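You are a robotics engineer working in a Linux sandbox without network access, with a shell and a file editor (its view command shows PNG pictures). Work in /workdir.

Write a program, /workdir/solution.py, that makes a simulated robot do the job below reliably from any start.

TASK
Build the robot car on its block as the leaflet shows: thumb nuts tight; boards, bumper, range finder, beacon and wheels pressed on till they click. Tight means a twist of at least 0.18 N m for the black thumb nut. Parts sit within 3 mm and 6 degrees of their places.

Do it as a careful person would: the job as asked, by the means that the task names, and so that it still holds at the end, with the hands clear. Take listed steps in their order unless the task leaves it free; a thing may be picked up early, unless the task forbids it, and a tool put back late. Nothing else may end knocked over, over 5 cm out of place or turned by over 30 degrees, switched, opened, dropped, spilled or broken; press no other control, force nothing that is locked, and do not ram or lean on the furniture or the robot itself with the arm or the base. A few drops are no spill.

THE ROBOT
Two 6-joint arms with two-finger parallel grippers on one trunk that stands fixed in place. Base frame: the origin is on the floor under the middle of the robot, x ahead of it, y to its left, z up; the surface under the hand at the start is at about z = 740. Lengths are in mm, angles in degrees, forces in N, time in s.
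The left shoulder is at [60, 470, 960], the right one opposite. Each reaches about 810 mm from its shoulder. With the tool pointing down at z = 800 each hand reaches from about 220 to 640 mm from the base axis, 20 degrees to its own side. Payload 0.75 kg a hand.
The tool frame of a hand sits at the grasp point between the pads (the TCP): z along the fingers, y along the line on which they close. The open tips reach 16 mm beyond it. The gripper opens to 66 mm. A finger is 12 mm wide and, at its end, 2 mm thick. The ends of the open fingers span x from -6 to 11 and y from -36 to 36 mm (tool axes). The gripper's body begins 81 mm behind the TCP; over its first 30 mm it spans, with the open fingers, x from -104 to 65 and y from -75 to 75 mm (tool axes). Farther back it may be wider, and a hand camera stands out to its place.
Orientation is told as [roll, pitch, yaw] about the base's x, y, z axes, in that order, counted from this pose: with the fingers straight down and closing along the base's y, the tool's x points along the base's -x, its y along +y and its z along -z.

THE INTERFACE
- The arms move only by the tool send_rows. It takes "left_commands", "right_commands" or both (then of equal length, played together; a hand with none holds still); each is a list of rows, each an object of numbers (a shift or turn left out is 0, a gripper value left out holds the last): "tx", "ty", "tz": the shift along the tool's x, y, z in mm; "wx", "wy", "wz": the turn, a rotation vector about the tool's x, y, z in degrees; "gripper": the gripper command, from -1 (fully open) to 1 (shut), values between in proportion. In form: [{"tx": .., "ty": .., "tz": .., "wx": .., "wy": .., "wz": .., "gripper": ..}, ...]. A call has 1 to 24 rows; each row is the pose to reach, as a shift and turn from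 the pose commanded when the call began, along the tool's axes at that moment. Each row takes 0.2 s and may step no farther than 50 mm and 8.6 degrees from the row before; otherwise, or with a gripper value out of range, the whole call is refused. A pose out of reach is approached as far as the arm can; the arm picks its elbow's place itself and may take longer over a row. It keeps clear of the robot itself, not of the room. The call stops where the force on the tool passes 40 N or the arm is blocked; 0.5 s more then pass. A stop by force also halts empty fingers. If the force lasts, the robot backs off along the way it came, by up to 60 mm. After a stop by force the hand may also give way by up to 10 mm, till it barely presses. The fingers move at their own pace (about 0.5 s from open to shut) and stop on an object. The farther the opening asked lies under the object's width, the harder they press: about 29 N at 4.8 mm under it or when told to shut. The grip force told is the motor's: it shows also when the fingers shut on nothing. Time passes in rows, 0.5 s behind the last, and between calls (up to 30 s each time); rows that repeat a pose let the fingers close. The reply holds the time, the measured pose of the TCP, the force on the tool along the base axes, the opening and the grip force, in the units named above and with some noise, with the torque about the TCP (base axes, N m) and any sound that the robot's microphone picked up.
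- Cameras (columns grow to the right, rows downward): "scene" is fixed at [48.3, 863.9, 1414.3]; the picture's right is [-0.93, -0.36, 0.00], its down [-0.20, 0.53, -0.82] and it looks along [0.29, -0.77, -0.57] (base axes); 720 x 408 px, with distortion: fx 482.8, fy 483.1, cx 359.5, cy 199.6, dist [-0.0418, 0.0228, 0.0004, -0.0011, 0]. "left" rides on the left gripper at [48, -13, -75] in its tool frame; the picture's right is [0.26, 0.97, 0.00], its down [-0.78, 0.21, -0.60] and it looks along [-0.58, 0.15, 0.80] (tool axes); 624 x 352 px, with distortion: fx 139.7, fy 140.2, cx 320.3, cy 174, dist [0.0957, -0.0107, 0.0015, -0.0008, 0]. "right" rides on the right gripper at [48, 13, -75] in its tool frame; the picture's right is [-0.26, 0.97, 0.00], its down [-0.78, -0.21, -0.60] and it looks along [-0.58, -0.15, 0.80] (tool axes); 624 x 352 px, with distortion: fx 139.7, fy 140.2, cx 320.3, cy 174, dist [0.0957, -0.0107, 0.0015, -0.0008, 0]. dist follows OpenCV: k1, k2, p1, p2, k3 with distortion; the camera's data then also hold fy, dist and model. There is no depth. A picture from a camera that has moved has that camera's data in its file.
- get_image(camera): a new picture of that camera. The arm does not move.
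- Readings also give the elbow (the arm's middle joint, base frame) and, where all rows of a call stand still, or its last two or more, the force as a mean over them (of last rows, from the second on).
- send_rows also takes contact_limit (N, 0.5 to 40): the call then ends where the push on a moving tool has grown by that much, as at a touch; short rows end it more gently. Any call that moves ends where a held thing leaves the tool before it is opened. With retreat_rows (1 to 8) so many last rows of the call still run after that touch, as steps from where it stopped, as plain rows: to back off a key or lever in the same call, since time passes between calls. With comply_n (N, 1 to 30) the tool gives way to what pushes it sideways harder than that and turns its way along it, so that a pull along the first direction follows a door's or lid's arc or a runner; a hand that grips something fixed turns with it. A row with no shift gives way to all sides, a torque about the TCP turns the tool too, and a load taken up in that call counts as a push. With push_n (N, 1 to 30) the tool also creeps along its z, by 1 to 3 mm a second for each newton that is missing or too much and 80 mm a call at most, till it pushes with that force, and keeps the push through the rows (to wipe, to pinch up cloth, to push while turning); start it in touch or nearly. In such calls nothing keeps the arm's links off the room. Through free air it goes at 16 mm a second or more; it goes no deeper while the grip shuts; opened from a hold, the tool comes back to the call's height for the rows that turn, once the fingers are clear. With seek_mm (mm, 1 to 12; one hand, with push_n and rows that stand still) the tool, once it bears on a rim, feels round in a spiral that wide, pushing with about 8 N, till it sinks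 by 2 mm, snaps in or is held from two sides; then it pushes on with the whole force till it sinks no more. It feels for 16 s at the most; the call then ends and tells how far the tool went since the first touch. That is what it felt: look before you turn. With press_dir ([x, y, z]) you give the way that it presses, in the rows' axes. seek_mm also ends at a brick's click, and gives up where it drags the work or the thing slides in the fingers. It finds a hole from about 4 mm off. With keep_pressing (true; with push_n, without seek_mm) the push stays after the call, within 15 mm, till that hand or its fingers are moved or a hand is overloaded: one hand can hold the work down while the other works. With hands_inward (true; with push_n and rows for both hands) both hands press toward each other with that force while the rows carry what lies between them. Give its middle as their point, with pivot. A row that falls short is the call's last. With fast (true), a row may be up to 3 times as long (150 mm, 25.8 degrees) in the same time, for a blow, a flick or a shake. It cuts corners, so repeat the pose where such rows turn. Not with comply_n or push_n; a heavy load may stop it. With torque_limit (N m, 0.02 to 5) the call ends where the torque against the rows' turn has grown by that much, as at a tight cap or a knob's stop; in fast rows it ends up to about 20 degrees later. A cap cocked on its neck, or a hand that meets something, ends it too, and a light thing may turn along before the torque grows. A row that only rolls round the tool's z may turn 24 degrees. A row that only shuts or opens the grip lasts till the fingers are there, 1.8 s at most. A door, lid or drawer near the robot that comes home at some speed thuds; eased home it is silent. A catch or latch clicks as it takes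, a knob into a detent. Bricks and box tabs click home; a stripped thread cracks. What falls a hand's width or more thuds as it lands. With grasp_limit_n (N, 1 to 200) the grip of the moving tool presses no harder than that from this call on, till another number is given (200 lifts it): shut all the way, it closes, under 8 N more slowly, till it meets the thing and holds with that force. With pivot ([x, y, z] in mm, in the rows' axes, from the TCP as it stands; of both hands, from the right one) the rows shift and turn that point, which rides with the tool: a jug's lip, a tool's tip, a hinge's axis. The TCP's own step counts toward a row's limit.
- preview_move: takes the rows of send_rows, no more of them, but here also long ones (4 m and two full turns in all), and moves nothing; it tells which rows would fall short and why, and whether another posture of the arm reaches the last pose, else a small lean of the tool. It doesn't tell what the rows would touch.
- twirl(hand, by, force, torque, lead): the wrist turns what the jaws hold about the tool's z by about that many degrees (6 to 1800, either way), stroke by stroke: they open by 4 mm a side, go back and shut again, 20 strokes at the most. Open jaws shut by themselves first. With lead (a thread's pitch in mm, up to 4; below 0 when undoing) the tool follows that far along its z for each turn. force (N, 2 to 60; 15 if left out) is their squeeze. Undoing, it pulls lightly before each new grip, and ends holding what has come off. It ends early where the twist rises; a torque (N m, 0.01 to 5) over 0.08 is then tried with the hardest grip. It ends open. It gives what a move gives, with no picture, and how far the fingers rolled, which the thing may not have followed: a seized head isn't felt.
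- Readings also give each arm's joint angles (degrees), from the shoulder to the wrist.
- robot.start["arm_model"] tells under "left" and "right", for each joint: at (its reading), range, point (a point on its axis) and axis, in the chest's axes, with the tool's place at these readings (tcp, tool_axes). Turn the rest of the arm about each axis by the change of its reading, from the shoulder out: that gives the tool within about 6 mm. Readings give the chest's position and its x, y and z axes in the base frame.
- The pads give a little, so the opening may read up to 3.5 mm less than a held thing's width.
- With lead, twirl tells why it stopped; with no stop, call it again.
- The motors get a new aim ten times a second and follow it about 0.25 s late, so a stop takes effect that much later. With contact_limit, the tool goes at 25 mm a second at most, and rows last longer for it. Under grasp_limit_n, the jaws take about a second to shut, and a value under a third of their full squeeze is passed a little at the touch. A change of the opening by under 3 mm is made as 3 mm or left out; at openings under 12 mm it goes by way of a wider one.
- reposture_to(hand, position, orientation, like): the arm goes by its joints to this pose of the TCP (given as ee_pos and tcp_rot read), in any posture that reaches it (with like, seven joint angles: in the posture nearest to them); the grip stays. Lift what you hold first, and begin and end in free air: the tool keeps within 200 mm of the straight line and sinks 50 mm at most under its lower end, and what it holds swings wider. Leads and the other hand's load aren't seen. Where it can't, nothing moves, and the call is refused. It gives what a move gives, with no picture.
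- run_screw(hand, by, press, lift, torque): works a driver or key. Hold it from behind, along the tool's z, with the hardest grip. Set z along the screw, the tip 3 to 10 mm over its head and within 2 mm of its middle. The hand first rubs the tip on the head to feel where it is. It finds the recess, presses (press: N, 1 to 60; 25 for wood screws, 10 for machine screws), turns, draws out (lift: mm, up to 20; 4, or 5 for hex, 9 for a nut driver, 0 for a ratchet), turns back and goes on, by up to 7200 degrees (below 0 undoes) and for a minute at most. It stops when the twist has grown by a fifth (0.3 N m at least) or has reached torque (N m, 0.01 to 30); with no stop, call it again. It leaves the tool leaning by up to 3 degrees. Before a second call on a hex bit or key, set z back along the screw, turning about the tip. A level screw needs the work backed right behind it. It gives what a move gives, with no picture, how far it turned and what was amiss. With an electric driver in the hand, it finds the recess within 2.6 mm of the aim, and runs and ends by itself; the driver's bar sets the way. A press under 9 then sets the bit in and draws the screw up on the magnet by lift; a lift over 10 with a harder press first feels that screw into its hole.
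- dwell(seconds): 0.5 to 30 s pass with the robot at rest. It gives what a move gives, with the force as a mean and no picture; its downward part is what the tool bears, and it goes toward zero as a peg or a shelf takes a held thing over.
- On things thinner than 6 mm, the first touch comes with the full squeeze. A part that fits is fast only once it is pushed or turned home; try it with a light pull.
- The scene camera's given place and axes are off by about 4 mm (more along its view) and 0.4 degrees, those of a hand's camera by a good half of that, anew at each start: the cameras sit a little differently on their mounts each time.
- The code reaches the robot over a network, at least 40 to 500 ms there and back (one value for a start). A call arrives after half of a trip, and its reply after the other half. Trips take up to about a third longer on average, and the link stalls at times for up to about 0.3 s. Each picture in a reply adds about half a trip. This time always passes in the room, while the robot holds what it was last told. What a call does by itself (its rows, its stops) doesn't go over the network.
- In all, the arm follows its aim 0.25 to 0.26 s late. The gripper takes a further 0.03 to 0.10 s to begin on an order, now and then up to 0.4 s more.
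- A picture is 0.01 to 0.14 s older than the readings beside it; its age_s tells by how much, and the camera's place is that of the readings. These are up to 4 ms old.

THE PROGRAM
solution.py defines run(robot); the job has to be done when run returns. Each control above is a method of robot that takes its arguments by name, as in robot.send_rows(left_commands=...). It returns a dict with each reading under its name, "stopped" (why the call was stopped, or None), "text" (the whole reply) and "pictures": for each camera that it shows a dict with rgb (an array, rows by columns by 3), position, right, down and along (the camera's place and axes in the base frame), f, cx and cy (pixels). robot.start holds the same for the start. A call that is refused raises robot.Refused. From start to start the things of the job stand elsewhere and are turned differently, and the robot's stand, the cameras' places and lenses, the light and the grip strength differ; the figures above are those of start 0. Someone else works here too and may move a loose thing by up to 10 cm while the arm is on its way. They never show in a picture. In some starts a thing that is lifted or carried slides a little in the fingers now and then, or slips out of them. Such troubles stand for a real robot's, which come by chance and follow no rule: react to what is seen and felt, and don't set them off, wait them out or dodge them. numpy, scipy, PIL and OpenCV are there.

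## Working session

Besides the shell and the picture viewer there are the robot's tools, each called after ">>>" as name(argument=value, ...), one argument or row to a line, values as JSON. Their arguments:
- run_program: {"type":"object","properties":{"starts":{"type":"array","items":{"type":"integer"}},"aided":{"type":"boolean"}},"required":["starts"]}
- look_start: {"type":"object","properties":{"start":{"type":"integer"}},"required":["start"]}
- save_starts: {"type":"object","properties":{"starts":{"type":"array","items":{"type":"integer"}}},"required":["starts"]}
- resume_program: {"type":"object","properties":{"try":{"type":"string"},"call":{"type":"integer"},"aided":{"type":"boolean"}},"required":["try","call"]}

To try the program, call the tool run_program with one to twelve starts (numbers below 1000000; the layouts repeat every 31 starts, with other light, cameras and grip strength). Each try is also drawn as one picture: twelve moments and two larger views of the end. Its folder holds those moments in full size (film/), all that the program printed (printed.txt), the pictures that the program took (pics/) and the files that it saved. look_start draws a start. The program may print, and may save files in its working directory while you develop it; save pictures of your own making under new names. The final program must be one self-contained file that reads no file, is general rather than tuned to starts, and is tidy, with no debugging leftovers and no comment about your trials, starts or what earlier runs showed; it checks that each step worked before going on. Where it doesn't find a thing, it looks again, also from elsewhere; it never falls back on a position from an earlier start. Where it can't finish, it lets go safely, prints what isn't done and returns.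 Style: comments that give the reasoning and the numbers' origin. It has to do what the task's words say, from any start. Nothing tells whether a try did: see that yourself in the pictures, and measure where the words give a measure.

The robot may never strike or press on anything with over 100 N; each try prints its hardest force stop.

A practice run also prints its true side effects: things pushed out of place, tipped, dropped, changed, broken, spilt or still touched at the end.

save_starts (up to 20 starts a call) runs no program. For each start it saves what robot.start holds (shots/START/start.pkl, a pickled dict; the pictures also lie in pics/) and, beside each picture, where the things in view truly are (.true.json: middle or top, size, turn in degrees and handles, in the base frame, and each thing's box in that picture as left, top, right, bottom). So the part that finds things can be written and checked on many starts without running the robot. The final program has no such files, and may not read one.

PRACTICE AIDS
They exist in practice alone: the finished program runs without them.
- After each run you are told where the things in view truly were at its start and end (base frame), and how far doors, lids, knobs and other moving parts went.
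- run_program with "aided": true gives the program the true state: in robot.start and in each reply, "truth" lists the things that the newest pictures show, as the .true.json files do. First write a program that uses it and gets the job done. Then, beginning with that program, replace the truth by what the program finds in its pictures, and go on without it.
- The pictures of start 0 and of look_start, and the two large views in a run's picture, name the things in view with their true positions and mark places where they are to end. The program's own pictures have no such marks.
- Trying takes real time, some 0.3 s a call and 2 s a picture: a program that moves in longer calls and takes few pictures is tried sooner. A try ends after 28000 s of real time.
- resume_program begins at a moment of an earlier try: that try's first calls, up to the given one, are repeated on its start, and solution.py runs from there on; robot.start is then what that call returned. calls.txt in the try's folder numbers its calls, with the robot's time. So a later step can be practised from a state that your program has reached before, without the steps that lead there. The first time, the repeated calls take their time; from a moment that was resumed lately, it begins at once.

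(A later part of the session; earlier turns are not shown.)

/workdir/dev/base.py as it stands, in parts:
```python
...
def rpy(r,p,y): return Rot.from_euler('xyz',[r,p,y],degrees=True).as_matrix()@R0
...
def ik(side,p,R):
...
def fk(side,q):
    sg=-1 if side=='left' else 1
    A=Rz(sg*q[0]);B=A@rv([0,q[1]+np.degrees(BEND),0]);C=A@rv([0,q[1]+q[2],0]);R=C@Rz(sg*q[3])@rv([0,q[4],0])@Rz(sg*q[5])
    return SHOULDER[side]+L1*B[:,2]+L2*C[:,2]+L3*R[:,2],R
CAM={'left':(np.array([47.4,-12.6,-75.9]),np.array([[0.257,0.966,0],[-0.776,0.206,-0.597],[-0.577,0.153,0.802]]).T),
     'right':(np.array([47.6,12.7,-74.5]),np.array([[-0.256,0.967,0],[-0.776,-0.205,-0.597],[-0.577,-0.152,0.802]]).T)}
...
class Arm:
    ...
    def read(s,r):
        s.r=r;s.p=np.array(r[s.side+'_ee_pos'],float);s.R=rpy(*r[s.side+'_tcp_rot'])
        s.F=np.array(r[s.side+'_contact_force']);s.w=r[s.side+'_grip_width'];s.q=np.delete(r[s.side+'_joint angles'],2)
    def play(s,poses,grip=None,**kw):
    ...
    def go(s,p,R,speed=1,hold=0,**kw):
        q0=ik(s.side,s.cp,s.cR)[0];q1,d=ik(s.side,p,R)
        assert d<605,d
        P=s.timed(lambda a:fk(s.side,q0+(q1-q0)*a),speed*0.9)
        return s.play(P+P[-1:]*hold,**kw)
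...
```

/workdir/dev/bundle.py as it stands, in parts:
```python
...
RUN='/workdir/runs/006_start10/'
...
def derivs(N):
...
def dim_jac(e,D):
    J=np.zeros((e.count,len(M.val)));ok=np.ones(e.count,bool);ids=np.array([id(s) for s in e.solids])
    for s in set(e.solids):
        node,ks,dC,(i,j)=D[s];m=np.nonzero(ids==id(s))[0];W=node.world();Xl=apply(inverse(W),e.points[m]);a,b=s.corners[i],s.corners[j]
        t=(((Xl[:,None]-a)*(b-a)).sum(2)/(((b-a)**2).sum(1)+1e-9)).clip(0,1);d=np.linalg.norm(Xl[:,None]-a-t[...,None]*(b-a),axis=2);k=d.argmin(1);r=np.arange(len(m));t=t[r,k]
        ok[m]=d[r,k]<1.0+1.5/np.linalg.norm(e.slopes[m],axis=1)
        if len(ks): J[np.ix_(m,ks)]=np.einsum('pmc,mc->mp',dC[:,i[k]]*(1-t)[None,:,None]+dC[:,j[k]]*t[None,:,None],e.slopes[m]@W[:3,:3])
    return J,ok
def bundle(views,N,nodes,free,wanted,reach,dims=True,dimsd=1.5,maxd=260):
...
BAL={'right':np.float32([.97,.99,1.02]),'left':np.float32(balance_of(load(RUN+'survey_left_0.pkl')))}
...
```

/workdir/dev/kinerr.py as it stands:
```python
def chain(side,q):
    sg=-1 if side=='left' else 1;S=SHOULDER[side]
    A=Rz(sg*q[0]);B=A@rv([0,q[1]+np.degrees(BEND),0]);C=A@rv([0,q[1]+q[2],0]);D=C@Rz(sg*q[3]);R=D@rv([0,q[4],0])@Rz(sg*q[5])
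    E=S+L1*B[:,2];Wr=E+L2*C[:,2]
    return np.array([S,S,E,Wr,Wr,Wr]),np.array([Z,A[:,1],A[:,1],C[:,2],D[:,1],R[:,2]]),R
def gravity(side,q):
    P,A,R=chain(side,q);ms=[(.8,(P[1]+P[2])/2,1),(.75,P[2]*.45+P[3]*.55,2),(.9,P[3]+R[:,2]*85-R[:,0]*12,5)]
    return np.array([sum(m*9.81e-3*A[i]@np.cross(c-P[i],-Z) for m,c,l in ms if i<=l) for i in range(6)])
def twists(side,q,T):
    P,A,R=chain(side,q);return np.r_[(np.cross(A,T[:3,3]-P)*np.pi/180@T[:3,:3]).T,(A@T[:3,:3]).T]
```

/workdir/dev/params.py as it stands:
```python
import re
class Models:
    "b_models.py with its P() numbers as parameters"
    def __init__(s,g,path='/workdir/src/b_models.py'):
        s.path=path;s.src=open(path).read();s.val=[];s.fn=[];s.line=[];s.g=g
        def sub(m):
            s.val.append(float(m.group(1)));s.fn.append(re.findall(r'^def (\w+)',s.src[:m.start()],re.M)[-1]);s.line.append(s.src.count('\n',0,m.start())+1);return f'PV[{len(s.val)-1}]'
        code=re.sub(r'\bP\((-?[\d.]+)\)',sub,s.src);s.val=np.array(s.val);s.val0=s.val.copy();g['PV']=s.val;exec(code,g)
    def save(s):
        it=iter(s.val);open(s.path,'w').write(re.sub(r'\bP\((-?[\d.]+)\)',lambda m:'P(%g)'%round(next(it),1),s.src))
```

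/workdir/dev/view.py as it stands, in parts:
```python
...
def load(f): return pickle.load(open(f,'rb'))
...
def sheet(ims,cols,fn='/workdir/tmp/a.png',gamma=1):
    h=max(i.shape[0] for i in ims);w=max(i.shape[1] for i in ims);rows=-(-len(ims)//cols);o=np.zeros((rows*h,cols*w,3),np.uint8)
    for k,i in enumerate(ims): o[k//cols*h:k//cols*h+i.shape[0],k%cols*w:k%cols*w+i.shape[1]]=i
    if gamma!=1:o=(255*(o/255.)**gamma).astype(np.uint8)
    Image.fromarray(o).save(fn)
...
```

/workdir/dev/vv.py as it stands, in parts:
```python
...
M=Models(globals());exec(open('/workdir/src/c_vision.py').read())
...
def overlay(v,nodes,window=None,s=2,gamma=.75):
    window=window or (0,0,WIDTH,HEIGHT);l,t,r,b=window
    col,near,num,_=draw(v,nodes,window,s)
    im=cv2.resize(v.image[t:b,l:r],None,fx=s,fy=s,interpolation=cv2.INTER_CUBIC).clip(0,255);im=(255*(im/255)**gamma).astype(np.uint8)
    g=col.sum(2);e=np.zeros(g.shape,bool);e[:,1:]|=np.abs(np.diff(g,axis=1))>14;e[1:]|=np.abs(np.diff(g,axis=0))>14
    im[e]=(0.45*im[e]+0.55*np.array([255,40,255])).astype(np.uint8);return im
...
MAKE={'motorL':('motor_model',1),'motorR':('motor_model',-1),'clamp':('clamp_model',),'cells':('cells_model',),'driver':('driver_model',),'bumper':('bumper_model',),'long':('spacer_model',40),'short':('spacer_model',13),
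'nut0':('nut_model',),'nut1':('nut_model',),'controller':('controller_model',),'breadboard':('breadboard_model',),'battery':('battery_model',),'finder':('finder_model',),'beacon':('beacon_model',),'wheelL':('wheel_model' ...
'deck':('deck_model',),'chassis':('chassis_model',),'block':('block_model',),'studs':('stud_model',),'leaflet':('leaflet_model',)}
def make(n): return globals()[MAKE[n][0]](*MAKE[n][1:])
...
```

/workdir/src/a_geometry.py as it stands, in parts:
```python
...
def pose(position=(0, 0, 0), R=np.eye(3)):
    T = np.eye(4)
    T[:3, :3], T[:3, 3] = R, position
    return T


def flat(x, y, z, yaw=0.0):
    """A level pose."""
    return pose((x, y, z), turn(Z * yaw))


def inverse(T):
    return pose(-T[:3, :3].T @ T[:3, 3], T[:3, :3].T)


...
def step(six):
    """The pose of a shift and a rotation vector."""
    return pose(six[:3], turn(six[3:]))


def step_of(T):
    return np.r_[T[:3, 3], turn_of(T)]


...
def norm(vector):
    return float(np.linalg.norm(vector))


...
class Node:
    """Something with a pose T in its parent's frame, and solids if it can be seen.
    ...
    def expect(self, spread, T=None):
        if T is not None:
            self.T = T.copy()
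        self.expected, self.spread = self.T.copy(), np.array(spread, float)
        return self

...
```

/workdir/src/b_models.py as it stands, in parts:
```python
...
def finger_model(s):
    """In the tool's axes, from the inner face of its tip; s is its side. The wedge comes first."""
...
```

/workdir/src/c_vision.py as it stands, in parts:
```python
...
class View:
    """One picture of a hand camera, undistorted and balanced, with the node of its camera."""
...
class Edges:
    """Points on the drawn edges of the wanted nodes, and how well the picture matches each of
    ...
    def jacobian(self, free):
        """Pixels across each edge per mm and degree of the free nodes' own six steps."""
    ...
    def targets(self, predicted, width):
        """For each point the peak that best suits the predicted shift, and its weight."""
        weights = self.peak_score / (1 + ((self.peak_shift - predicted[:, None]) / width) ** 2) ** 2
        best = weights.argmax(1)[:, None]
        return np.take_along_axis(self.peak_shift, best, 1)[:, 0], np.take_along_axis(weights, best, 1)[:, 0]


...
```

View /workdir/tmp/a.png

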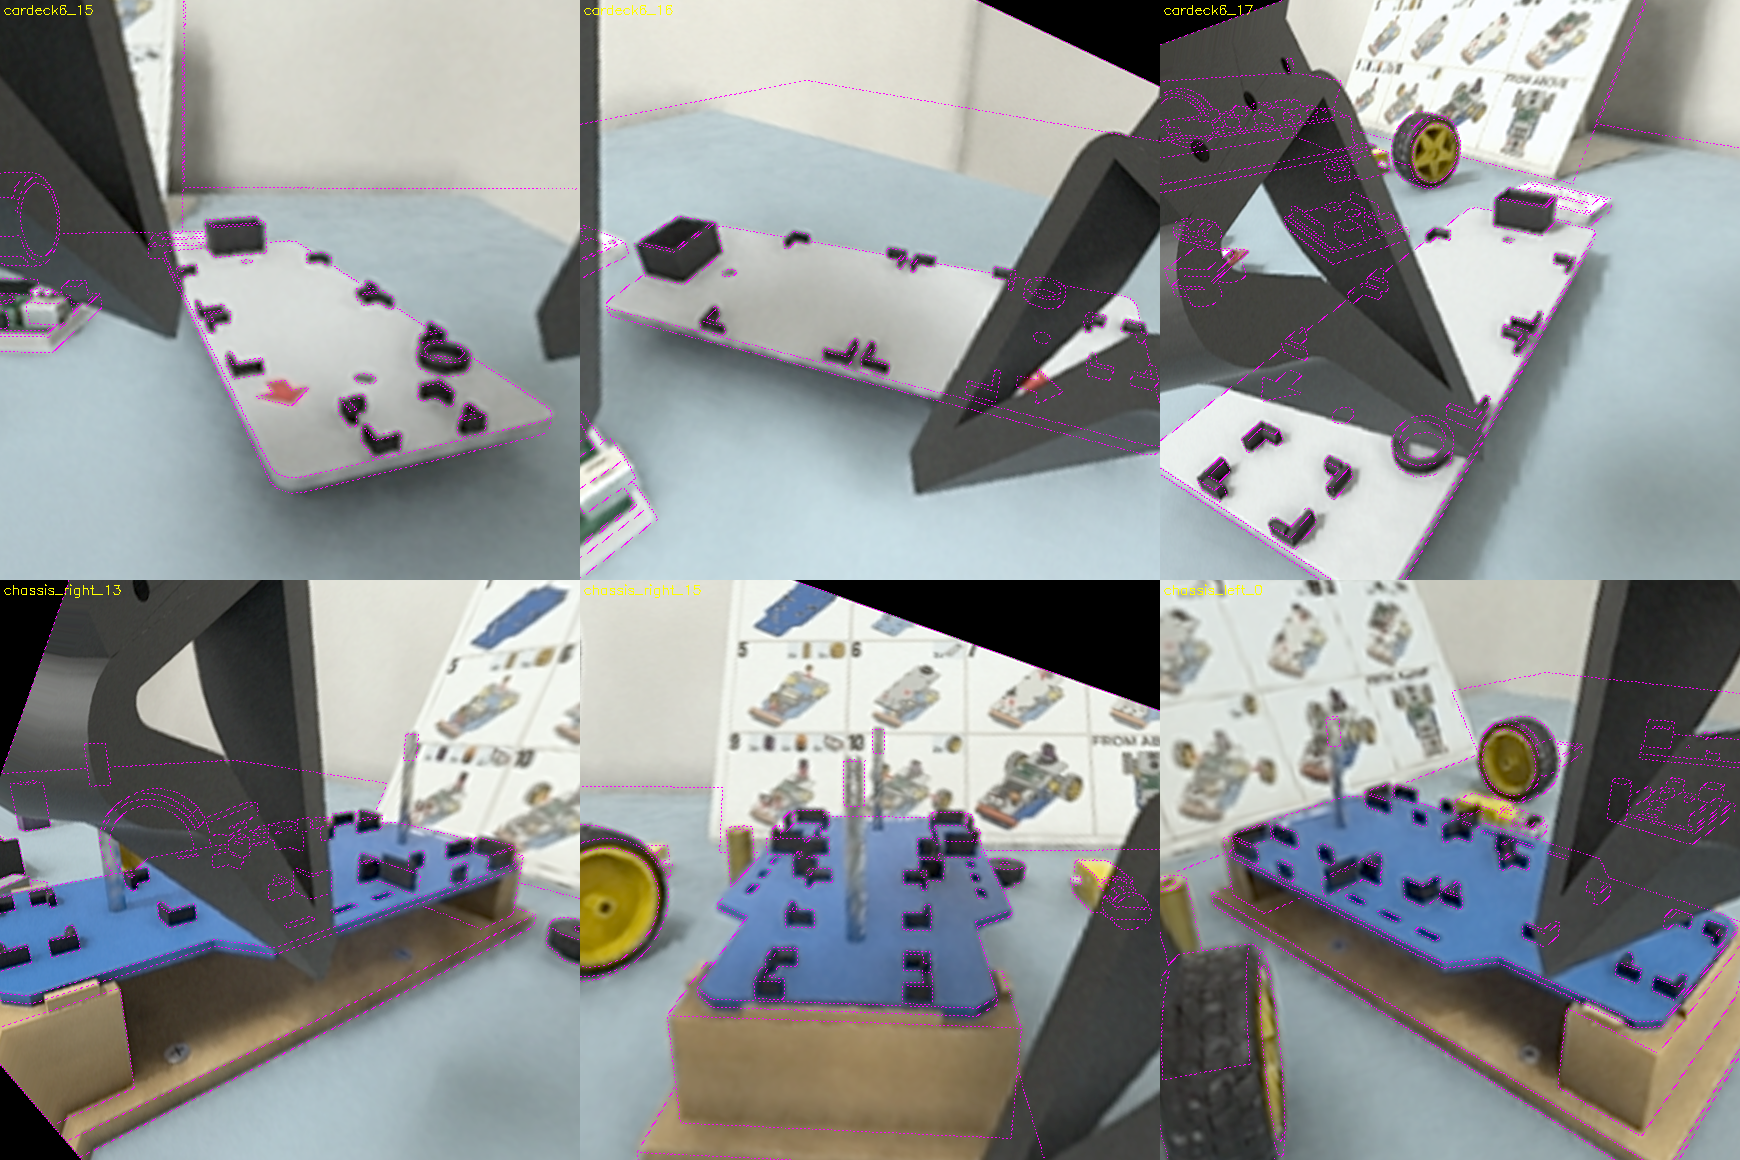

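```bash
cd /workdir && python - <<'E'
exec(open('/workdir/dev/vv.py').read())
M.val[:]=np.load('tmp/pv5.npy');M.save()
E
cat > tmp/t6.py <<'E'
exec(open('dev/bundle.py').read())
MAKE['f1']=('finger_model',1);MAKE['f-1']=('finger_model',-1)
MO={s:Node('m',pose(*CAM[s])) for s in CAM}
for s in MO:
    u,_,vt=np.linalg.svd(MO[s].T[:3,:3]);MO[s].T[:3,:3]=u@vt
NOM={s:MO[s].T.copy() for s in MO}
MO['right'].expect([.3,1,1,.05,.05,.05],NOM['right']@step([-1.63,-1.5,1.18,0,0,0]));MO['left'].expect([.5,2,2,.1,.1,.1],NOM['left']@step([-.4,2.5,-8,-.15,.2,.08]))
V=[]
for s in MO:
    for g in(-1,-.5,0,.5,1):
        p=load(RUN+f'finger_{s}_{g}.pkl');v=View(p,MO[s],BAL[s],.8);v.p=p;w=p['tcp'][3];v.N={f'f{k}':Node('f',flat(0,k*w/2,0),finger_model(k)) for k in SIDES};V.append(v)
        if s=='left': v.usable[295:]=False
free=list(MO.values());nP=len(M.val)
for reach in(14,12,10,8,6,4,3,3):
    data=[]
    for v in V:
        for k,n in v.N.items(): n.solids=make(k)
        ns=list(v.N.values());e=Edges(v,ns,ns,reach);Jd,ok=dim_jac(e,derivs(v.N));near=np.linalg.norm(e.points-v.camera.T[:3,3],axis=1);data.append((e,np.c_[e.jacobian(free),Jd],ok*(near/90)**2))
    sp=np.r_[np.concatenate([f.spread for f in free]),np.full(nP,3.)];off=np.r_[np.concatenate([step_of(inverse(f.expected)@f.T) for f in free]),M.val-M.val0];x=np.zeros(len(sp))
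    for width in np.geomspace(reach*.7,max(reach*.2,.6),5):
        H=np.diag(sp**-2.);g=-off/sp**2
        for e,J,ok in data: sh,w=e.targets(J@x,width);w=w*ok;H+=J.T@(J*w[:,None]);g+=J.T@(w*sh)
        x=np.linalg.solve(H,g)
    for i,f in enumerate(free): f.T=f.T@step(x[6*i:6*i+6])
    M.val+=x[12:]
for s in MO: print(s,step_of(inverse(NOM[s])@MO[s].T),MO[s].T[:3,3])
print(' '.join(f'{o:g}>{v:.1f}' for o,v,f in zip(M.val0,M.val,M.fn) if f=='finger_model'));np.save('tmp/pv6.npy',M.val)
sheet([overlay(V[i],list(V[i].N.values()),(100,90,540,368),2,.5) for i in(0,2,5,8)],2)
E
python tmp/t6.py
```

```text
left [-0.93  1.83 -6.37 -0.23  0.16  0.14] [ 49.41 -14.1  -82.1 ]
right [-1.98 -0.95  1.6   0.01 -0.05 -0.01] [ 47.92  10.74 -72.65]
-30>-32.4 -55>-55.2 -2>-2.5 7.5>7.8 1.2>0.6 -20>-20.0 19>17.1 3>4.9 18>23.5 -30>-28.0 5.5>7.2 25>26.9 15>16.7 -48>-49.4 11>9.6 -21>-19.5 19>18.0 7>7.7 26>27.2
```

View /workdir/tmp/a.png

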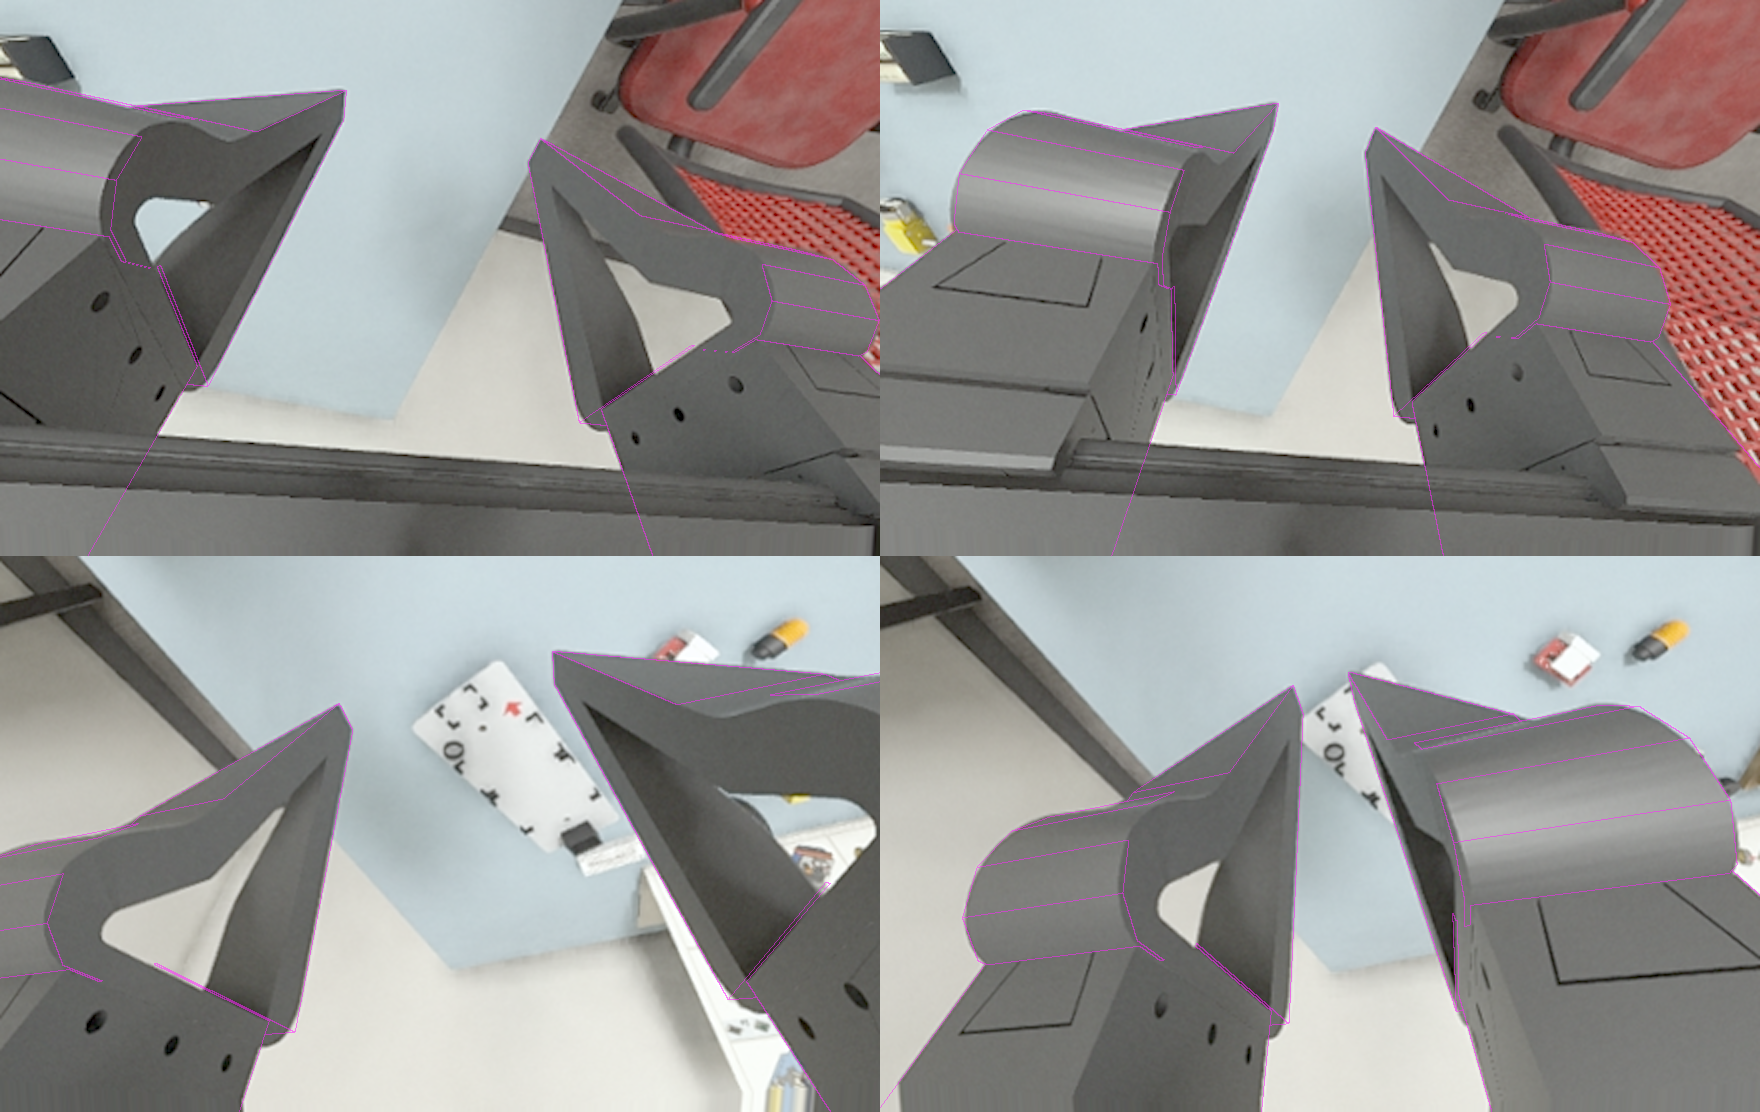

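```bash
cd /workdir && python - <<'E'
exec(open('/workdir/dev/vv.py').read())
M.val[:]=np.load('tmp/pv6.npy');M.save()
E
cat > tmp/t7.py <<'E'
exec(open('dev/vv.py').read());exec(open('dev/kinerr.py').read())
import matplotlib
E
python -c "import matplotlib" ; cat > tmp/t7.py <<'E'
exec(open('dev/vv.py').read());exec(open('dev/kinerr.py').read())
for run in('006_start10','005_start1'):
  Mv=load(f'runs/{run}/moves.pkl')
  for side in('left','right'):
    m=[x for x in Mv if x['side']==side];qc=np.array([ik(side,x['cp'],x['cR'])[0] for x in m]);q=np.array([ik(side,x['p'],x['R'])[0] for x in m]);G=np.array([gravity(side,a) for a in q])
    sg=np.array([-1,1,1,-1,1,-1]) if side=='left' else np.ones(6);G=G*sg
    d=np.diff(qc,axis=0);e=(q-qc)[1:];G=G[1:];print(run,side,len(m),'read-q vs ik',np.abs(np.array([x['q'] for x in m])-q).mean(0))
    for j in range(6):
        k=np.abs(d[:,j])>3;A=np.c_[np.ones(k.sum()),G[k,j],-np.sign(d[k,j]),-np.sign(d[k,j])*np.abs(G[k,j])];x=np.linalg.solve(A.T@A+np.eye(4)*1e-3,A.T@e[k,j]);r=e[k,j]-A@x
        print('  q',j,k.sum(),'G',G[:,j].min().round(2),G[:,j].max().round(2),'const,sag,fric,fric*|G|',x,'res',r.std().round(2),'mad',(1.48*np.median(np.abs(r))).round(2),'raw',e[k,j].mean().round(2),e[k,j].std().round(2))
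E
python tmp/t7.py
```

```text
006_start10 left 259 read-q vs ik [ 0.04  0.04  0.06 44.54  5.31 44.53]
  q 0 48 G -0.0 -0.0 const,sag,fric,fric*|G| [-0.07  0.    0.06  0.  ] res 0.21 mad 0.12 raw -0.06 0.22
  q 1 125 G 2.05 9.97 const,sag,fric,fric*|G| [-0.4   0.11 -0.59  0.18] res 0.59 mad 0.4 raw 0.32 1.05
  q 2 76 G 1.76 4.37 const,sag,fric,fric*|G| [ 3.01 -0.83  1.21 -0.2 ] res 0.48 mad 0.42 raw 0.1 0.69
  q 3 27 G -0.51 0.1 const,sag,fric,fric*|G| [  89.77  268.65   77.39 -242.65] res 126.82 mad 223.07 raw 85.7 149.08
  q 4 121 G -0.57 0.57 const,sag,fric,fric*|G| [ 0.06  1.42  0.32 -0.7 ] res 1.11 mad 1.07 raw 0.28 1.2
  q 5 81 G -0.05 0.06 const,sag,fric,fric*|G| [  -38.35  -394.65    61.18 -2113.08] res 110.34 mad 53.77 raw -35.03 123.57
006_start10 right 450 read-q vs ik [ 0.03  0.04  0.05 47.24  5.8  47.25]
  q 0 68 G 0.0 0.0 const,sag,fric,fric*|G| [0.07 0.   0.11 0.  ] res 0.14 mad 0.11 raw 0.06 0.18
  q 1 222 G 1.75 10.4 const,sag,fric,fric*|G| [0.19 0.12 0.45 0.04] res 0.5 mad 0.58 raw 1.03 0.91
  q 2 169 G 1.44 4.58 const,sag,fric,fric*|G| [ 0.85 -0.21  1.71 -0.34] res 0.38 mad 0.27 raw 0.06 0.64
  q 3 56 G -0.11 0.29 const,sag,fric,fric*|G| [-147.45  534.99  135.96 -495.01] res 99.56 mad 37.56 raw -129.97 168.0
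  q 4 203 G -0.57 0.72 const,sag,fric,fric*|G| [-0.23 -1.13  0.34 -0.31] res 0.71 mad 0.63 raw -0.37 0.83
  q 5 156 G -0.04 0.04 const,sag,fric,fric*|G| [   35.6  -1605.25    63.08 -4075.92] res 121.23 mad 65.55 raw 29.51 134.34
005_start1 left 118 read-q vs ik [0.03 0.04 0.07 7.23 0.38 7.24]
  q 0 35 G -0.0 -0.0 const,sag,fric,fric*|G| [-0.05  0.    0.13  0.  ] res 0.16 mad 0.1 raw -0.02 0.2
  q 1 82 G 2.09 10.14 const,sag,fric,fric*|G| [-1.93  0.29  0.45  0.06] res 0.33 mad 0.37 raw 0.29 0.99
  q 2 59 G 2.36 4.43 const,sag,fric,fric*|G| [ 2.78 -0.85  2.31 -0.52] res 0.45 mad 0.37 raw -0.46 0.62
  q 3 7 G -0.11 0.1 const,sag,fric,fric*|G| [  -6.63  -18.5    54.15 -345.16] res 80.5 mad 80.51 raw 0.8 96.67
  q 4 80 G -0.53 0.6 const,sag,fric,fric*|G| [ 0.43  1.3   0.14 -0.39] res 0.73 mad 0.76 raw 0.74 0.8
  q 5 33 G -0.04 0.06 const,sag,fric,fric*|G| [  -3.84  -75.05   14.76 -487.56] res 42.54 mad 16.1 raw -0.3 44.49
005_start1 right 196 read-q vs ik [0.03 0.04 0.06 3.83 0.11 3.85]
  q 0 49 G 0.0 0.0 const,sag,fric,fric*|G| [-0.08  0.    0.09  0.  ] res 0.15 mad 0.13 raw -0.1 0.17
  q 1 122 G 1.14 10.13 const,sag,fric,fric*|G| [-9.31  1.02  2.68 -0.18] res 1.73 mad 1.52 raw -2.09 2.95
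  q 2 100 G 2.6 4.47 const,sag,fric,fric*|G| [ 4.95 -2.05  0.52 -0.12] res 1.66 mad 1.22 raw -2.64 1.82
  q 3 30 G -0.11 0.23 const,sag,fric,fric*|G| [  -13.19   517.83   129.43 -1000.75] res 74.13 mad 90.93 raw -15.22 141.68
  q 4 123 G -0.52 0.61 const,sag,fric,fric*|G| [ 3.4   4.15 -0.19  1.33] res 3.68 mad 3.69 raw 4.44 3.83
  q 5 69 G -0.06 0.06 const,sag,fric,fric*|G| [   13.28  -635.86    72.83 -3076.1 ] res 100.82 mad 111.11 raw 3.65 121.74Traceback (most recent call last):
  File "<string>", line 1, in <module>
    import matplotlib
ModuleNotFoundError: No module named 'matplotlib'
```

```bash
cd /workdir && cp solution.py dev/collect6.py && cat > solution.py <<'E'
exec(open('/workdir/dev/base.py').read())
def run(robot):
    A={'left':Arm(robot,'left'),'right':Arm(robot,'right')};L=[]
    A['left'].go([260,430,1000],rpy(0,0,0));a=A['right']
    def log(tag): L.append(dict(tag=tag,t=a.r['time'],qc=ik('right',a.cp,a.cR)[0],q=ik('right',a.p,a.R)[0],qr=a.q,p=a.p,cp=a.cp,F=a.F))
    def dwell(tag,ts):
        for s in ts: a.read(robot.dwell(seconds=s));log(tag)
    for name,p,R in(('mid',[420,-200,900],rpy(0,0,10)),('far',[560,-40,900],rpy(0,-45,0)),('near',[300,-400,860],rpy(0,0,0))):
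        q0=ik('right',np.array(p),R)[0];a.go(*fk('right',q0+[0,-3,3,0,0,0]))
        for s in(1,-1):
            a.go(*fk('right',q0+s*np.array([3,3,3,5,5,5.])),speed=.6);a.go(*fk('right',q0),speed=.3);log(f'{name} creep{s}');dwell(f'{name} creep{s}',(.5,1,1,2,2,4,6,8))
        for st in(.15,.4,1.):
            for s in(1,0):
                a.play([fk('right',q0+s*st)]);log(f'{name} step{st*s}');dwell(f'{name} step{st*s}',(.5,2,8))
        for s in(1,-1):
            a.go(*fk('right',q0+s*np.array([3,3,3,5,5,5.])),speed=.6);a.go(*fk('right',q0),speed=.3)
            amp=np.array([.3,1.1,1.1,.6,1,.6]);a.play([fk('right',q0+amp*(-1)**(k//2)*(1-k/16)) for k in range(12)]+[fk('right',q0)]);log(f'{name} dither{s}');dwell(f'{name} dither{s}',(.5,4))
    pickle.dump(L,open('log.pkl','wb'))
E
```

```text
(no output)
```

>>> run_program(
  starts=[10,3],
)

```text
start 10: the program ran to its end; ended at 596 s after 166 calls; force stops 0; side effects: none; picture: runs/007_start10/film.png
truly, at the start (base frame, mm): drive motor middle [598.0, 105.0, 751.0], turned -176.0 degrees; drive motor middle [581.0, -185.0, 751.0], turned 3.0 degrees; motor clamp middle [387.0, 74.0, 749.0], turned 40.0 degrees; cell pack middle [399.0, 169.0, 755.0], turned 107.0 degrees; short spacer middle [284.0, -37.0, 746.0], turned 51.0 degrees; long spacer middle [603.0, 36.0, 760.0], turned -45.0 degrees; car deck middle [471.0, -443.0, 771.0], turned -69.0 degrees; purple battery middle [448.0, 319.0, 763.0], turned 16.0 degrees; kit wheel middle [494.0, 71.0, 773.0], turned 56.0 degrees; kit wheel middle [615.0, -251.0, 773.0], turned 89.0 degrees; driver board middle [276.0, 200.0, 755.0], turned 112.0 degrees; bumper middle [609.0, 191.0, 750.0], turned -147.0 degrees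; black thumb nut middle [622.0, -130.0, 747.0], turned 38.0 degrees; black thumb nut middle [365.0, -154.0, 747.0], turned 4.0 degrees; kit breadboard middle [660.0, -367.0, 745.0], turned 99.0 degrees; controller board middle [501.0, -295.0, 750.0], turned -92.0 degrees
truly, at the end (base frame, mm): drive motor middle [598.0, 105.0, 751.0], turned -176.0 degrees; drive motor middle [581.0, -185.0, 751.0], turned 3.0 degrees; motor clamp middle [387.0, 74.0, 749.0], turned 40.0 degrees; cell pack middle [399.0, 169.0, 755.0], turned 107.0 degrees; short spacer middle [284.0, -37.0, 746.0], turned 51.0 degrees; long spacer middle [603.0, 36.0, 760.0], turned -45.0 degrees; car deck middle [471.0, -443.0, 771.0], turned -69.0 degrees; purple battery middle [448.0, 319.0, 763.0], turned 16.0 degrees; kit wheel middle [494.0, 71.0, 773.0], turned 56.0 degrees; kit wheel middle [615.0, -251.0, 773.0], turned 89.0 degrees; driver board middle [276.0, 200.0, 755.0], turned 112.0 degrees; bumper middle [609.0, 191.0, 750.0], turned -147.0 degrees; black thumb nut middle [622.0, -130.0, 747.0], turned 38.0 degrees; black thumb nut middle [365.0, -154.0, 747.0], turned 4.0 degrees; kit breadboard middle [660.0, -367.0, 745.0], turned 99.0 degrees; controller board middle [501.0, -295.0, 750.0], turned -92.0 degrees

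start 3: the program ran to its end; ended at 556 s after 166 calls; force stops 0; side effects: none; picture: runs/007_start3/film.png
truly, at the start (base frame, mm): drive motor middle [505.0, 70.0, 751.0], turned -155.0 degrees; drive motor middle [557.0, -218.0, 751.0], turned 9.0 degrees; motor clamp middle [380.0, 217.0, 749.0], turned 165.0 degrees; cell pack middle [481.0, 251.0, 755.0], turned 69.0 degrees; short spacer middle [560.0, -130.0, 746.0], turned -157.0 degrees; long spacer middle [503.0, 173.0, 760.0], turned -116.0 degrees; car deck middle [546.0, -458.0, 771.0], turned -66.0 degrees; purple battery middle [508.0, 345.0, 763.0], turned 5.0 degrees; kit wheel middle [658.0, 139.0, 773.0], turned 77.0 degrees; kit wheel middle [603.0, -292.0, 773.0], turned 123.0 degrees; driver board middle [596.0, 214.0, 755.0], turned -36.0 degrees; bumper middle [651.0, 312.0, 750.0], turned 18.0 degrees; black thumb nut middle [605.0, 36.0, 747.0], turned -139.0 degrees; black thumb nut middle [291.0, -42.0, 747.0], turned 111.0 degrees; kit breadboard middle [313.0, -138.0, 745.0], turned 83.0 degrees; controller board middle [458.0, -274.0, 750.0], turned -117.0 degrees
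truly, at the end (base frame, mm): drive motor middle [505.0, 70.0, 751.0], turned -155.0 degrees; drive motor middle [557.0, -218.0, 751.0], turned 9.0 degrees; motor clamp middle [380.0, 217.0, 749.0], turned 165.0 degrees; cell pack middle [481.0, 251.0, 755.0], turned 69.0 degrees; short spacer middle [560.0, -130.0, 746.0], turned -157.0 degrees; long spacer middle [503.0, 173.0, 760.0], turned -116.0 degrees; car deck middle [546.0, -458.0, 771.0], turned -66.0 degrees; purple battery middle [508.0, 345.0, 763.0], turned 5.0 degrees; kit wheel middle [658.0, 139.0, 773.0], turned 77.0 degrees; kit wheel middle [603.0, -292.0, 773.0], turned 123.0 degrees; driver board middle [596.0, 214.0, 755.0], turned -36.0 degrees; bumper middle [651.0, 312.0, 750.0], turned 18.0 degrees; black thumb nut middle [605.0, 36.0, 747.0], turned -139.0 degrees; black thumb nut middle [291.0, -42.0, 747.0], turned 111.0 degrees; kit breadboard middle [313.0, -138.0, 745.0], turned 83.0 degrees; controller board middle [458.0, -274.0, 750.0], turned -117.0 degrees
```

```bash
cd /workdir && cat > tmp/t7.py <<'E'
exec(open('dev/vv.py').read());exec(open('dev/kinerr.py').read())
L=load('runs/007_start10/log.pkl');tag=None
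for x in L:
    if x['tag']!=tag:
        tag=x['tag'];t0=x['t'];n=0
        if tag.endswith('creep1'): print(tag,x['qc'],gravity('right',x['qc']))
    n+=1
    if tag[:4]=='near' or ('creep' in tag and n in(2,4,6,8)) or('dither' in tag and n==2) or ('step' in tag and n==2): continue
    print(tag,'%.1f'%(x['t']-t0),x['q']-x['qc'],(x['p']-x['cp']).round(1))
E
python tmp/t7.py; tail -3 runs/007_start10/calls.txt | cut -c1-300
```

```text
mid creep1 [36.87 23.02 89.13  0.   67.85 26.87] [ 0.    7.13  3.67  0.04  0.09 -0.  ]
mid creep1 0.0 [0.25 1.13 0.3  0.22 0.26 0.36] [ -4.7  -0.2 -10.3]
mid creep1 3.4 [0.23 1.03 0.21 0.21 0.24 0.34] [-4.   0.1 -9. ]
mid creep1 8.4 [0.21 0.95 0.01 0.21 0.29 0.33] [-3.1  0.6 -7.5]
mid creep1 16.4 [ 0.18  0.76 -0.02  0.16  0.19  0.32] [-2.3  0.7 -5.9]
mid creep1 32.6 [ 0.12  0.48 -0.03  0.2   0.13  0.25] [-1.6  0.8 -3.6]
mid creep-1 0.0 [-0.07 -0.3  -0.61 -0.19  0.1  -0.3 ] [3.3 1.  5.3]
mid creep-1 3.5 [-0.02 -0.25 -0.37 -0.05  0.09 -0.01] [1.8 0.9 3.8]
mid creep-1 8.6 [-0.03 -0.32 -0.03 -0.   -0.09 -0.03] [0.8 0.3 2.7]
mid creep-1 16.6 [ 0.01 -0.14 -0.18 -0.    0.1   0.01] [0.6 0.5 2. ]
mid creep-1 32.6 [-0.03 -0.06 -0.13  0.05  0.06 -0.05] [0.5 0.3 1.1]
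mid step0.15 0.0 [-0.17 -0.21 -0.24 -0.01  0.04 -0.12] [ 1.9 -0.2  2.8]
mid step0.15 4.6 [-0.17 -0.19 -0.18  0.04  0.06 -0.14] [ 1.5 -0.3  2.4]
mid step0.15 13.7 [-0.13 -0.09 -0.22  0.14  0.18 -0.14] [ 0.9 -0.   1.8]
mid step0.0 0.0 [ 0.01  0.06 -0.03  0.05  0.06 -0.01] [-0.2  0.1 -0.3]
mid step0.0 4.5 [ 0.04  0.1  -0.06 -0.05  0.09  0.06] [-0.2  0.1 -0.5]
mid step0.0 13.4 [ 0.    0.11 -0.08  0.05  0.06 -0.02] [ 0.   0.2 -0.5]
mid step0.4 0.0 [-0.17 -0.3  -0.27 -0.11  0.13 -0.38] [ 2.1 -0.5  3.6]
mid step0.4 4.6 [-0.12 -0.27 -0.2  -0.06  0.11 -0.35] [ 1.5 -0.3  3. ]
mid step0.4 13.5 [-0.1  -0.1  -0.27 -0.05  0.23 -0.33] [ 1.2 -0.3  2. ]
mid step0.0 0.0 [0.17 0.28 0.2  0.01 0.42 0.07] [-3.1 -0.6 -3.1]
mid step0.0 4.5 [ 0.2   0.27  0.02 -0.09  0.42  0.14] [-2.3 -0.1 -2.2]
mid step0.0 13.5 [ 0.14  0.23 -0.06 -0.09  0.32  0.07] [-1.3  0.  -1.5]
mid step1.0 0.0 [-0.12 -0.54 -0.43 -0.14 -0.31 -0.25] [4.1 1.4 6.1]
mid step1.0 4.4 [-0.11 -0.43 -0.26 -0.08 -0.27 -0.26] [3.  0.9 4.5]
mid step1.0 13.5 [-0.1  -0.4  -0.03 -0.08 -0.31 -0.26] [2.  0.2 3.2]
mid step0.0 0.0 [0.14 0.6  0.52 0.16 0.26 0.37] [-4.5 -1.4 -7.2]
mid step0.0 4.4 [0.11 0.57 0.22 0.11 0.28 0.37] [-3.  -0.7 -5.5]
mid step0.0 13.4 [0.09 0.43 0.05 0.06 0.28 0.37] [-1.9 -0.3 -3.6]
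mid dither1 0.0 [ 0.18  0.41 -0.23 -0.15 -0.22  0.13] [ 0.7  1.7 -2.1]
mid dither1 6.6 [ 0.16  0.3  -0.01 -0.1  -0.24  0.1 ] [-0.1  1.1 -2.3]
mid dither-1 0.0 [ 0.2   0.27 -0.1   0.    0.28  0.09] [-1.5  0.8 -1.6]
mid dither-1 6.8 [ 0.12  0.31 -0.3   0.1   0.39 -0.02] [-0.8  1.  -1. ]
far creep1 [ 50.16  49.8   53.09 -42.71  53.18  69.23] [0.   9.53 4.15 0.45 0.21 0.  ]
far creep1 0.0 [ 0.13  2.01 -0.35  0.22  0.72 -0.17] [ -2.8  -1.9 -21.4]
far creep1 3.5 [ 0.14  1.96 -0.64  0.23  0.76 -0.2 ] [ -2.2  -1.  -19. ]
far creep1 8.5 [ 0.1   1.75 -0.61  0.21  0.57 -0.23] [ -1.5  -0.7 -16.7]
far creep1 16.5 [ 0.11  1.64 -0.78  0.14  0.67 -0.19] [ -1.1  -0.3 -14.2]
far creep1 32.4 [ 0.1   1.25 -0.61  0.02  0.47 -0.1 ] [ -0.7  -0.  -10.6]
far creep-1 0.0 [-0.07  0.15 -0.79  0.01  0.29 -0.33] [2.  0.5 3.3]
far creep-1 3.4 [-0.06  0.19 -0.74  0.19  0.31 -0.39] [1.4 0.6 2.2]
far creep-1 8.5 [-0.05  0.24 -0.62  0.09  0.21 -0.3 ] [1.3 0.5 1.1]
far creep-1 16.4 [-0.04  0.32 -0.57  0.13  0.19 -0.31] [ 1.   0.5 -0.2]
far creep-1 32.5 [-0.04  0.48 -0.64  0.26  0.32 -0.41] [ 0.7  0.3 -1.9]
far step0.15 0.0 [-0.09  0.31 -0.77  0.09  0.21 -0.41] [1.9 0.6 1.3]
far step0.15 4.6 [-0.06  0.4  -0.75  0.01  0.16 -0.35] [1.8 0.7 0.3]
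far step0.15 13.5 [-0.04  0.45 -0.7   0.01  0.26 -0.36] [ 1.4  0.4 -0.7]
far step0.0 0.0 [ 0.11  0.65 -0.65  0.33  0.7  -0.55] [-1.   0.3 -4.2]
far step0.0 4.4 [ 0.11  0.65 -0.74  0.28  0.71 -0.49] [-0.7  0.5 -3.5]
far step0.0 13.4 [ 0.11  0.77 -1.03  0.37  0.81 -0.57] [-0.4  1.  -3.2]
far step0.4 0.0 [-0.17  0.27 -0.6  -0.1   0.07 -0.31] [ 2.6 -0.4  1. ]
far step0.4 4.4 [-0.15  0.4  -0.57 -0.    0.18 -0.34] [ 2.  -0.6 -0.8]
far step0.4 13.5 [-0.09  0.4  -0.41  0.    0.15 -0.28] [ 1.2 -0.5 -1.9]
far step0.0 0.0 [ 0.17  0.75 -0.02  0.47  0.5  -0.05] [-3.1 -0.3 -9.7]
far step0.0 4.5 [ 0.13  0.78 -0.25  0.38  0.5   0.01] [-2.1 -0.1 -8.3]
far step0.0 13.6 [ 0.11  0.8  -0.6   0.37  0.54 -0.11] [-1.2  0.6 -6.2]
far step1.0 0.0 [ 0.05  0.2  -0.97  0.21  0.47 -0.31] [1.  1.8 3.3]
far step1.0 4.4 [ 0.07  0.56 -1.24  0.35  0.86 -0.47] [0.5 1.3 0.4]
far step1.0 13.3 [ 0.04  0.62 -1.2   0.41  0.84 -0.56] [ 0.5  1.  -0.5]
far step0.0 0.0 [-0.08  1.57 -0.01  0.14 -0.03  0.12] [ -0.8  -1.9 -18. ]
far step0.0 4.4 [-0.09  1.38  0.15  0.08 -0.14  0.14] [ -0.8  -1.9 -16.7]
far step0.0 13.4 [-0.1   1.13  0.2   0.13 -0.16  0.07] [ -0.7  -1.8 -14.3]
far dither1 0.0 [-0.09  1.21 -0.64  0.27  0.08 -0.56] [  0.7  -0.  -10. ]
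far dither1 6.6 [-0.11  1.1  -0.59  0.42  0.14 -0.69] [ 0.5 -0.3 -9.5]
far dither-1 0.0 [ 0.05  0.63 -0.69  0.2   0.26 -0.4 ] [ 0.2  1.2 -3.1]
far dither-1 6.5 [ 0.06  0.64 -0.67  0.25  0.37 -0.41] [-0.1  0.9 -3.6]
near creep1 [ 16.26  -5.49 138.49  -0.    47.    16.26] [0.   3.54 2.93 0.02 0.1  0.  ]
164 589.5 s send_rows
165 591.0 s dwell
166 596.0 s dwell
```

```bash
cd /workdir && cat > tmp/t7.py <<'E'
exec(open('dev/vv.py').read());exec(open('dev/kinerr.py').read())
for st in(10,3):
  L=load(f'runs/007_start{st}/log.pkl')
  if st==10:
    for x in L[:9]+L[-14:-10]: print(x['tag'],x['qr'],x['p'],x['F'],(fk('right',x['qr'])[0]-x['p']).round(1))
  for nm in('mid','far','near'):
    g=lambda tag:[x for x in L if x['tag']==nm+' '+tag][0]
    a,b=g('creep1'),g('creep-1');ea,eb=a['qr']-a['qc'],b['qr']-b['qc'];print(st,nm,'band',(ea-eb)/2,'sag',(ea+eb)/2,'G',gravity('right',a['qc']),'dF',a['F']-b['F'])
E
python tmp/t7.py; python - <<'E'
import pickle
s=pickle.load(open('/workdir/shots/10/start.pkl','rb'));print(s['arm_model']['right']);print([k for k in s])
for k in range(6):
    s=pickle.load(open(f'/workdir/shots/{k}/start.pkl','rb'));print(s['left_tcp_rot'],s['right_tcp_rot'],s['left_ee_pos'],s['right_ee_pos'],s['chest position'])
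E
```

```text
mid creep1 [37.1 24.2 89.4  0.3 68.2 27.1] [ 415.3 -200.2  889.7] [ 1.2  1.4 -6.4] [-0.2 -0.  -0.2]
mid creep1 [37.1 24.1 89.4  0.3 68.2 27.1] [ 415.6 -200.1  890.2] [ 1.5  2.2 -5.6] [-0.4 -0.1  0.1]
mid creep1 [37.1 24.1 89.3  0.2 68.2 27.1] [ 416.  -199.9  891. ] [ 1.5  1.6 -5.8] [-0.2 -0.2 -0.2]
mid creep1 [37.1 24.  89.2  0.2 68.2 27.1] [ 416.4 -199.8  891.6] [ 3.6  3.1 -4.2] [-0.   0.1  0.4]
mid creep1 [37.1 23.9 89.2  0.2 68.1 27.1] [ 416.9 -199.4  892.5] [ 2.   2.1 -3.2] [-0.2  0.   0.3]
mid creep1 [37.1 23.9 89.1  0.2 68.1 27.1] [ 417.  -199.3  893.2] [ 3.6  2.6 -3.7] [0.2 0.2 0.1]
mid creep1 [37.1 23.8 89.1  0.2 68.1 27.1] [ 417.7 -199.3  894.1] [ 2.2  3.  -2.2] [-0.4  0.3 -0.1]
mid creep1 [37.  23.7 89.   0.2 68.1 27.1] [ 417.9 -199.1  895.4] [ 2.   2.8 -2.5] [ 0.4 -0.1 -0.1]
mid creep1 [37.  23.6 89.   0.2 68.1 27.1] [ 418.4 -199.2  896.4] [ 2.3  1.9 -1.8] [-0.   0.1 -0.3]
near step1.0 [ 17.5  -4.8 139.1   1.2  47.6  17.2] [ 290.2 -394.4  854.6] [1.  0.8 4.2] [0.  0.2 0.2]
near step1.0 [ 17.5  -4.7 139.2   1.2  47.6  17.2] [ 289.4 -394.6  854.1] [2.  0.6 1.7] [-0.   0.2 -0. ]
near step1.0 [ 17.5  -4.7 139.3   1.2  47.6  17.2] [ 288.8 -394.6  853.8] [1.4 0.1 2.6] [-0.1 -0.1 -0.1]
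near step1.0 [ 17.5  -4.7 139.4   1.2  47.7  17.2] [ 287.5 -394.8  853.1] [-0.3 -0.7  1.6] [ 0.2 -0.2  0.2]
10 mid band [0.15 0.75 0.45 0.25 0.15 0.3 ] sag [ 0.08  0.43 -0.18  0.05  0.2  -0.07] G [ 0.    7.13  3.67  0.04  0.09 -0.  ] dF [ -0.6   1.  -10.1]
10 far band [0.1  0.95 0.2  0.1  0.2  0.1 ] sag [ 0.04  1.05 -0.59  0.21  0.52 -0.33] G [0.   9.53 4.15 0.45 0.21 0.  ] dF [ 0.9  1.6 -7.3]
10 near band [0.15 0.45 0.4  0.15 0.2  0.15] sag [ 0.19  0.04 -0.09  0.45  0.   -0.21] G [0.   3.54 2.93 0.02 0.1  0.  ] dF [ -1.3   0.1 -10.2]
3 mid band [0.1  0.8  0.4  0.15 0.05 0.1 ] sag [ 0.03  0.38 -0.03  0.15  0.1   0.13] G [ 0.    7.13  3.67  0.04  0.09 -0.  ] dF [ 1.1  1.4 -9. ]
3 far band [ 0.15  1.35 -0.4   0.25  0.35 -0.15] sag [-0.01  1.15 -1.09  0.46  0.67 -0.68] G [0.   9.53 4.15 0.45 0.21 0.  ] dF [-0.6  1.1 -8.8]
3 near band [ 0.05  0.55  0.5   0.   -0.15  0.25] sag [-0.01  0.44 -0.29  0.5   0.05 -0.41] G [0.   3.54 2.93 0.02 0.1  0.  ] dF [-2.2 -0.4 -9. ]
{'at': [40.87, 8.04, 0.0, 81.53, 0.0, 91.4, 40.59], 'range': [[-175.0, 175.0], [-104.0, 70.0], [0.0, 0.0], [2.0, 178.0], [-175.0, 175.0], [-105.0, 126.0], [-175.0, 175.0]], 'point': [[60.0, -470.0, -48.1], [60.0, -470.0, 0.0], [60.0, -470.0, 0.0], [136.3, -404.0, 288.7], [287.5, -273.1, 290.2], [363.1, -207.7, 291.0], [361.8, -208.8, 186.3]], 'axis': [[0.0, 0.0, 1.0], [-0.6544, 0.7562, 0.0], [0.0, 0.0, 0.0], [-0.6544, 0.7562, 0.0], [0.7561, 0.6544, 0.0076], [-0.6544, 0.7562, 0.0], [-0.0128, -0.011, -0.9999]], 'slides': [False, False, False, False, False, False, False], 'tcp': [360.7, -209.9, 91.3], 'tool_axes': [[-0.9999, -0.0041, 0.012], [-0.0042, 0.9999, -0.011], [-0.012, -0.011, -0.9999]]}
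['stopped', 'text', 'time', 'left_ee_pos', 'left_tcp_rot', 'left_contact_force', 'left_wrist_torque', 'left_grip_width', 'left_grip_force', 'left_joint angles', 'left_elbow', 'right_ee_pos', 'right_tcp_rot', 'right_contact_force', 'right_wrist_torque', 'right_grip_width', 'right_grip_force', 'right_joint angles', 'right_elbow', 'chest position', 'chest axes', 'pictures', 'arm_model']
[0.5, 0.7, -0.2] [-0.6, 0.5, 0.2] [365.6, 200.8, 1040.4] [333.7, -111.2, 986.3] [0.2, 0.1, 960.1]
[0.8, 0.4, -0.2] [-0.7, 0.4, 0.2] [261.0, 124.5, 1078.2] [337.2, -101.9, 985.5] [-0.0, 0.1, 960.0]
[0.6, 0.4, -0.2] [-0.8, 0.4, 0.2] [303.2, 182.3, 1093.5] [281.4, -62.8, 1057.2] [-0.0, -0.2, 960.0]
[0.8, 0.6, -0.2] [-0.6, 0.7, 0.2] [340.4, 92.8, 1018.6] [361.1, -208.5, 1026.6] [-0.1, 0.1, 960.1]
[0.9, 0.5, -0.2] [-0.7, 0.5, 0.2] [275.6, 87.0, 1061.5] [311.8, -165.9, 1055.2] [0.0, 0.1, 960.0]
[0.8, 0.5, -0.1] [-0.7, 0.5, 0.2] [315.8, 158.7, 1084.8] [328.1, -129.5, 1039.3] [-0.1, 0.1, 959.9]
```

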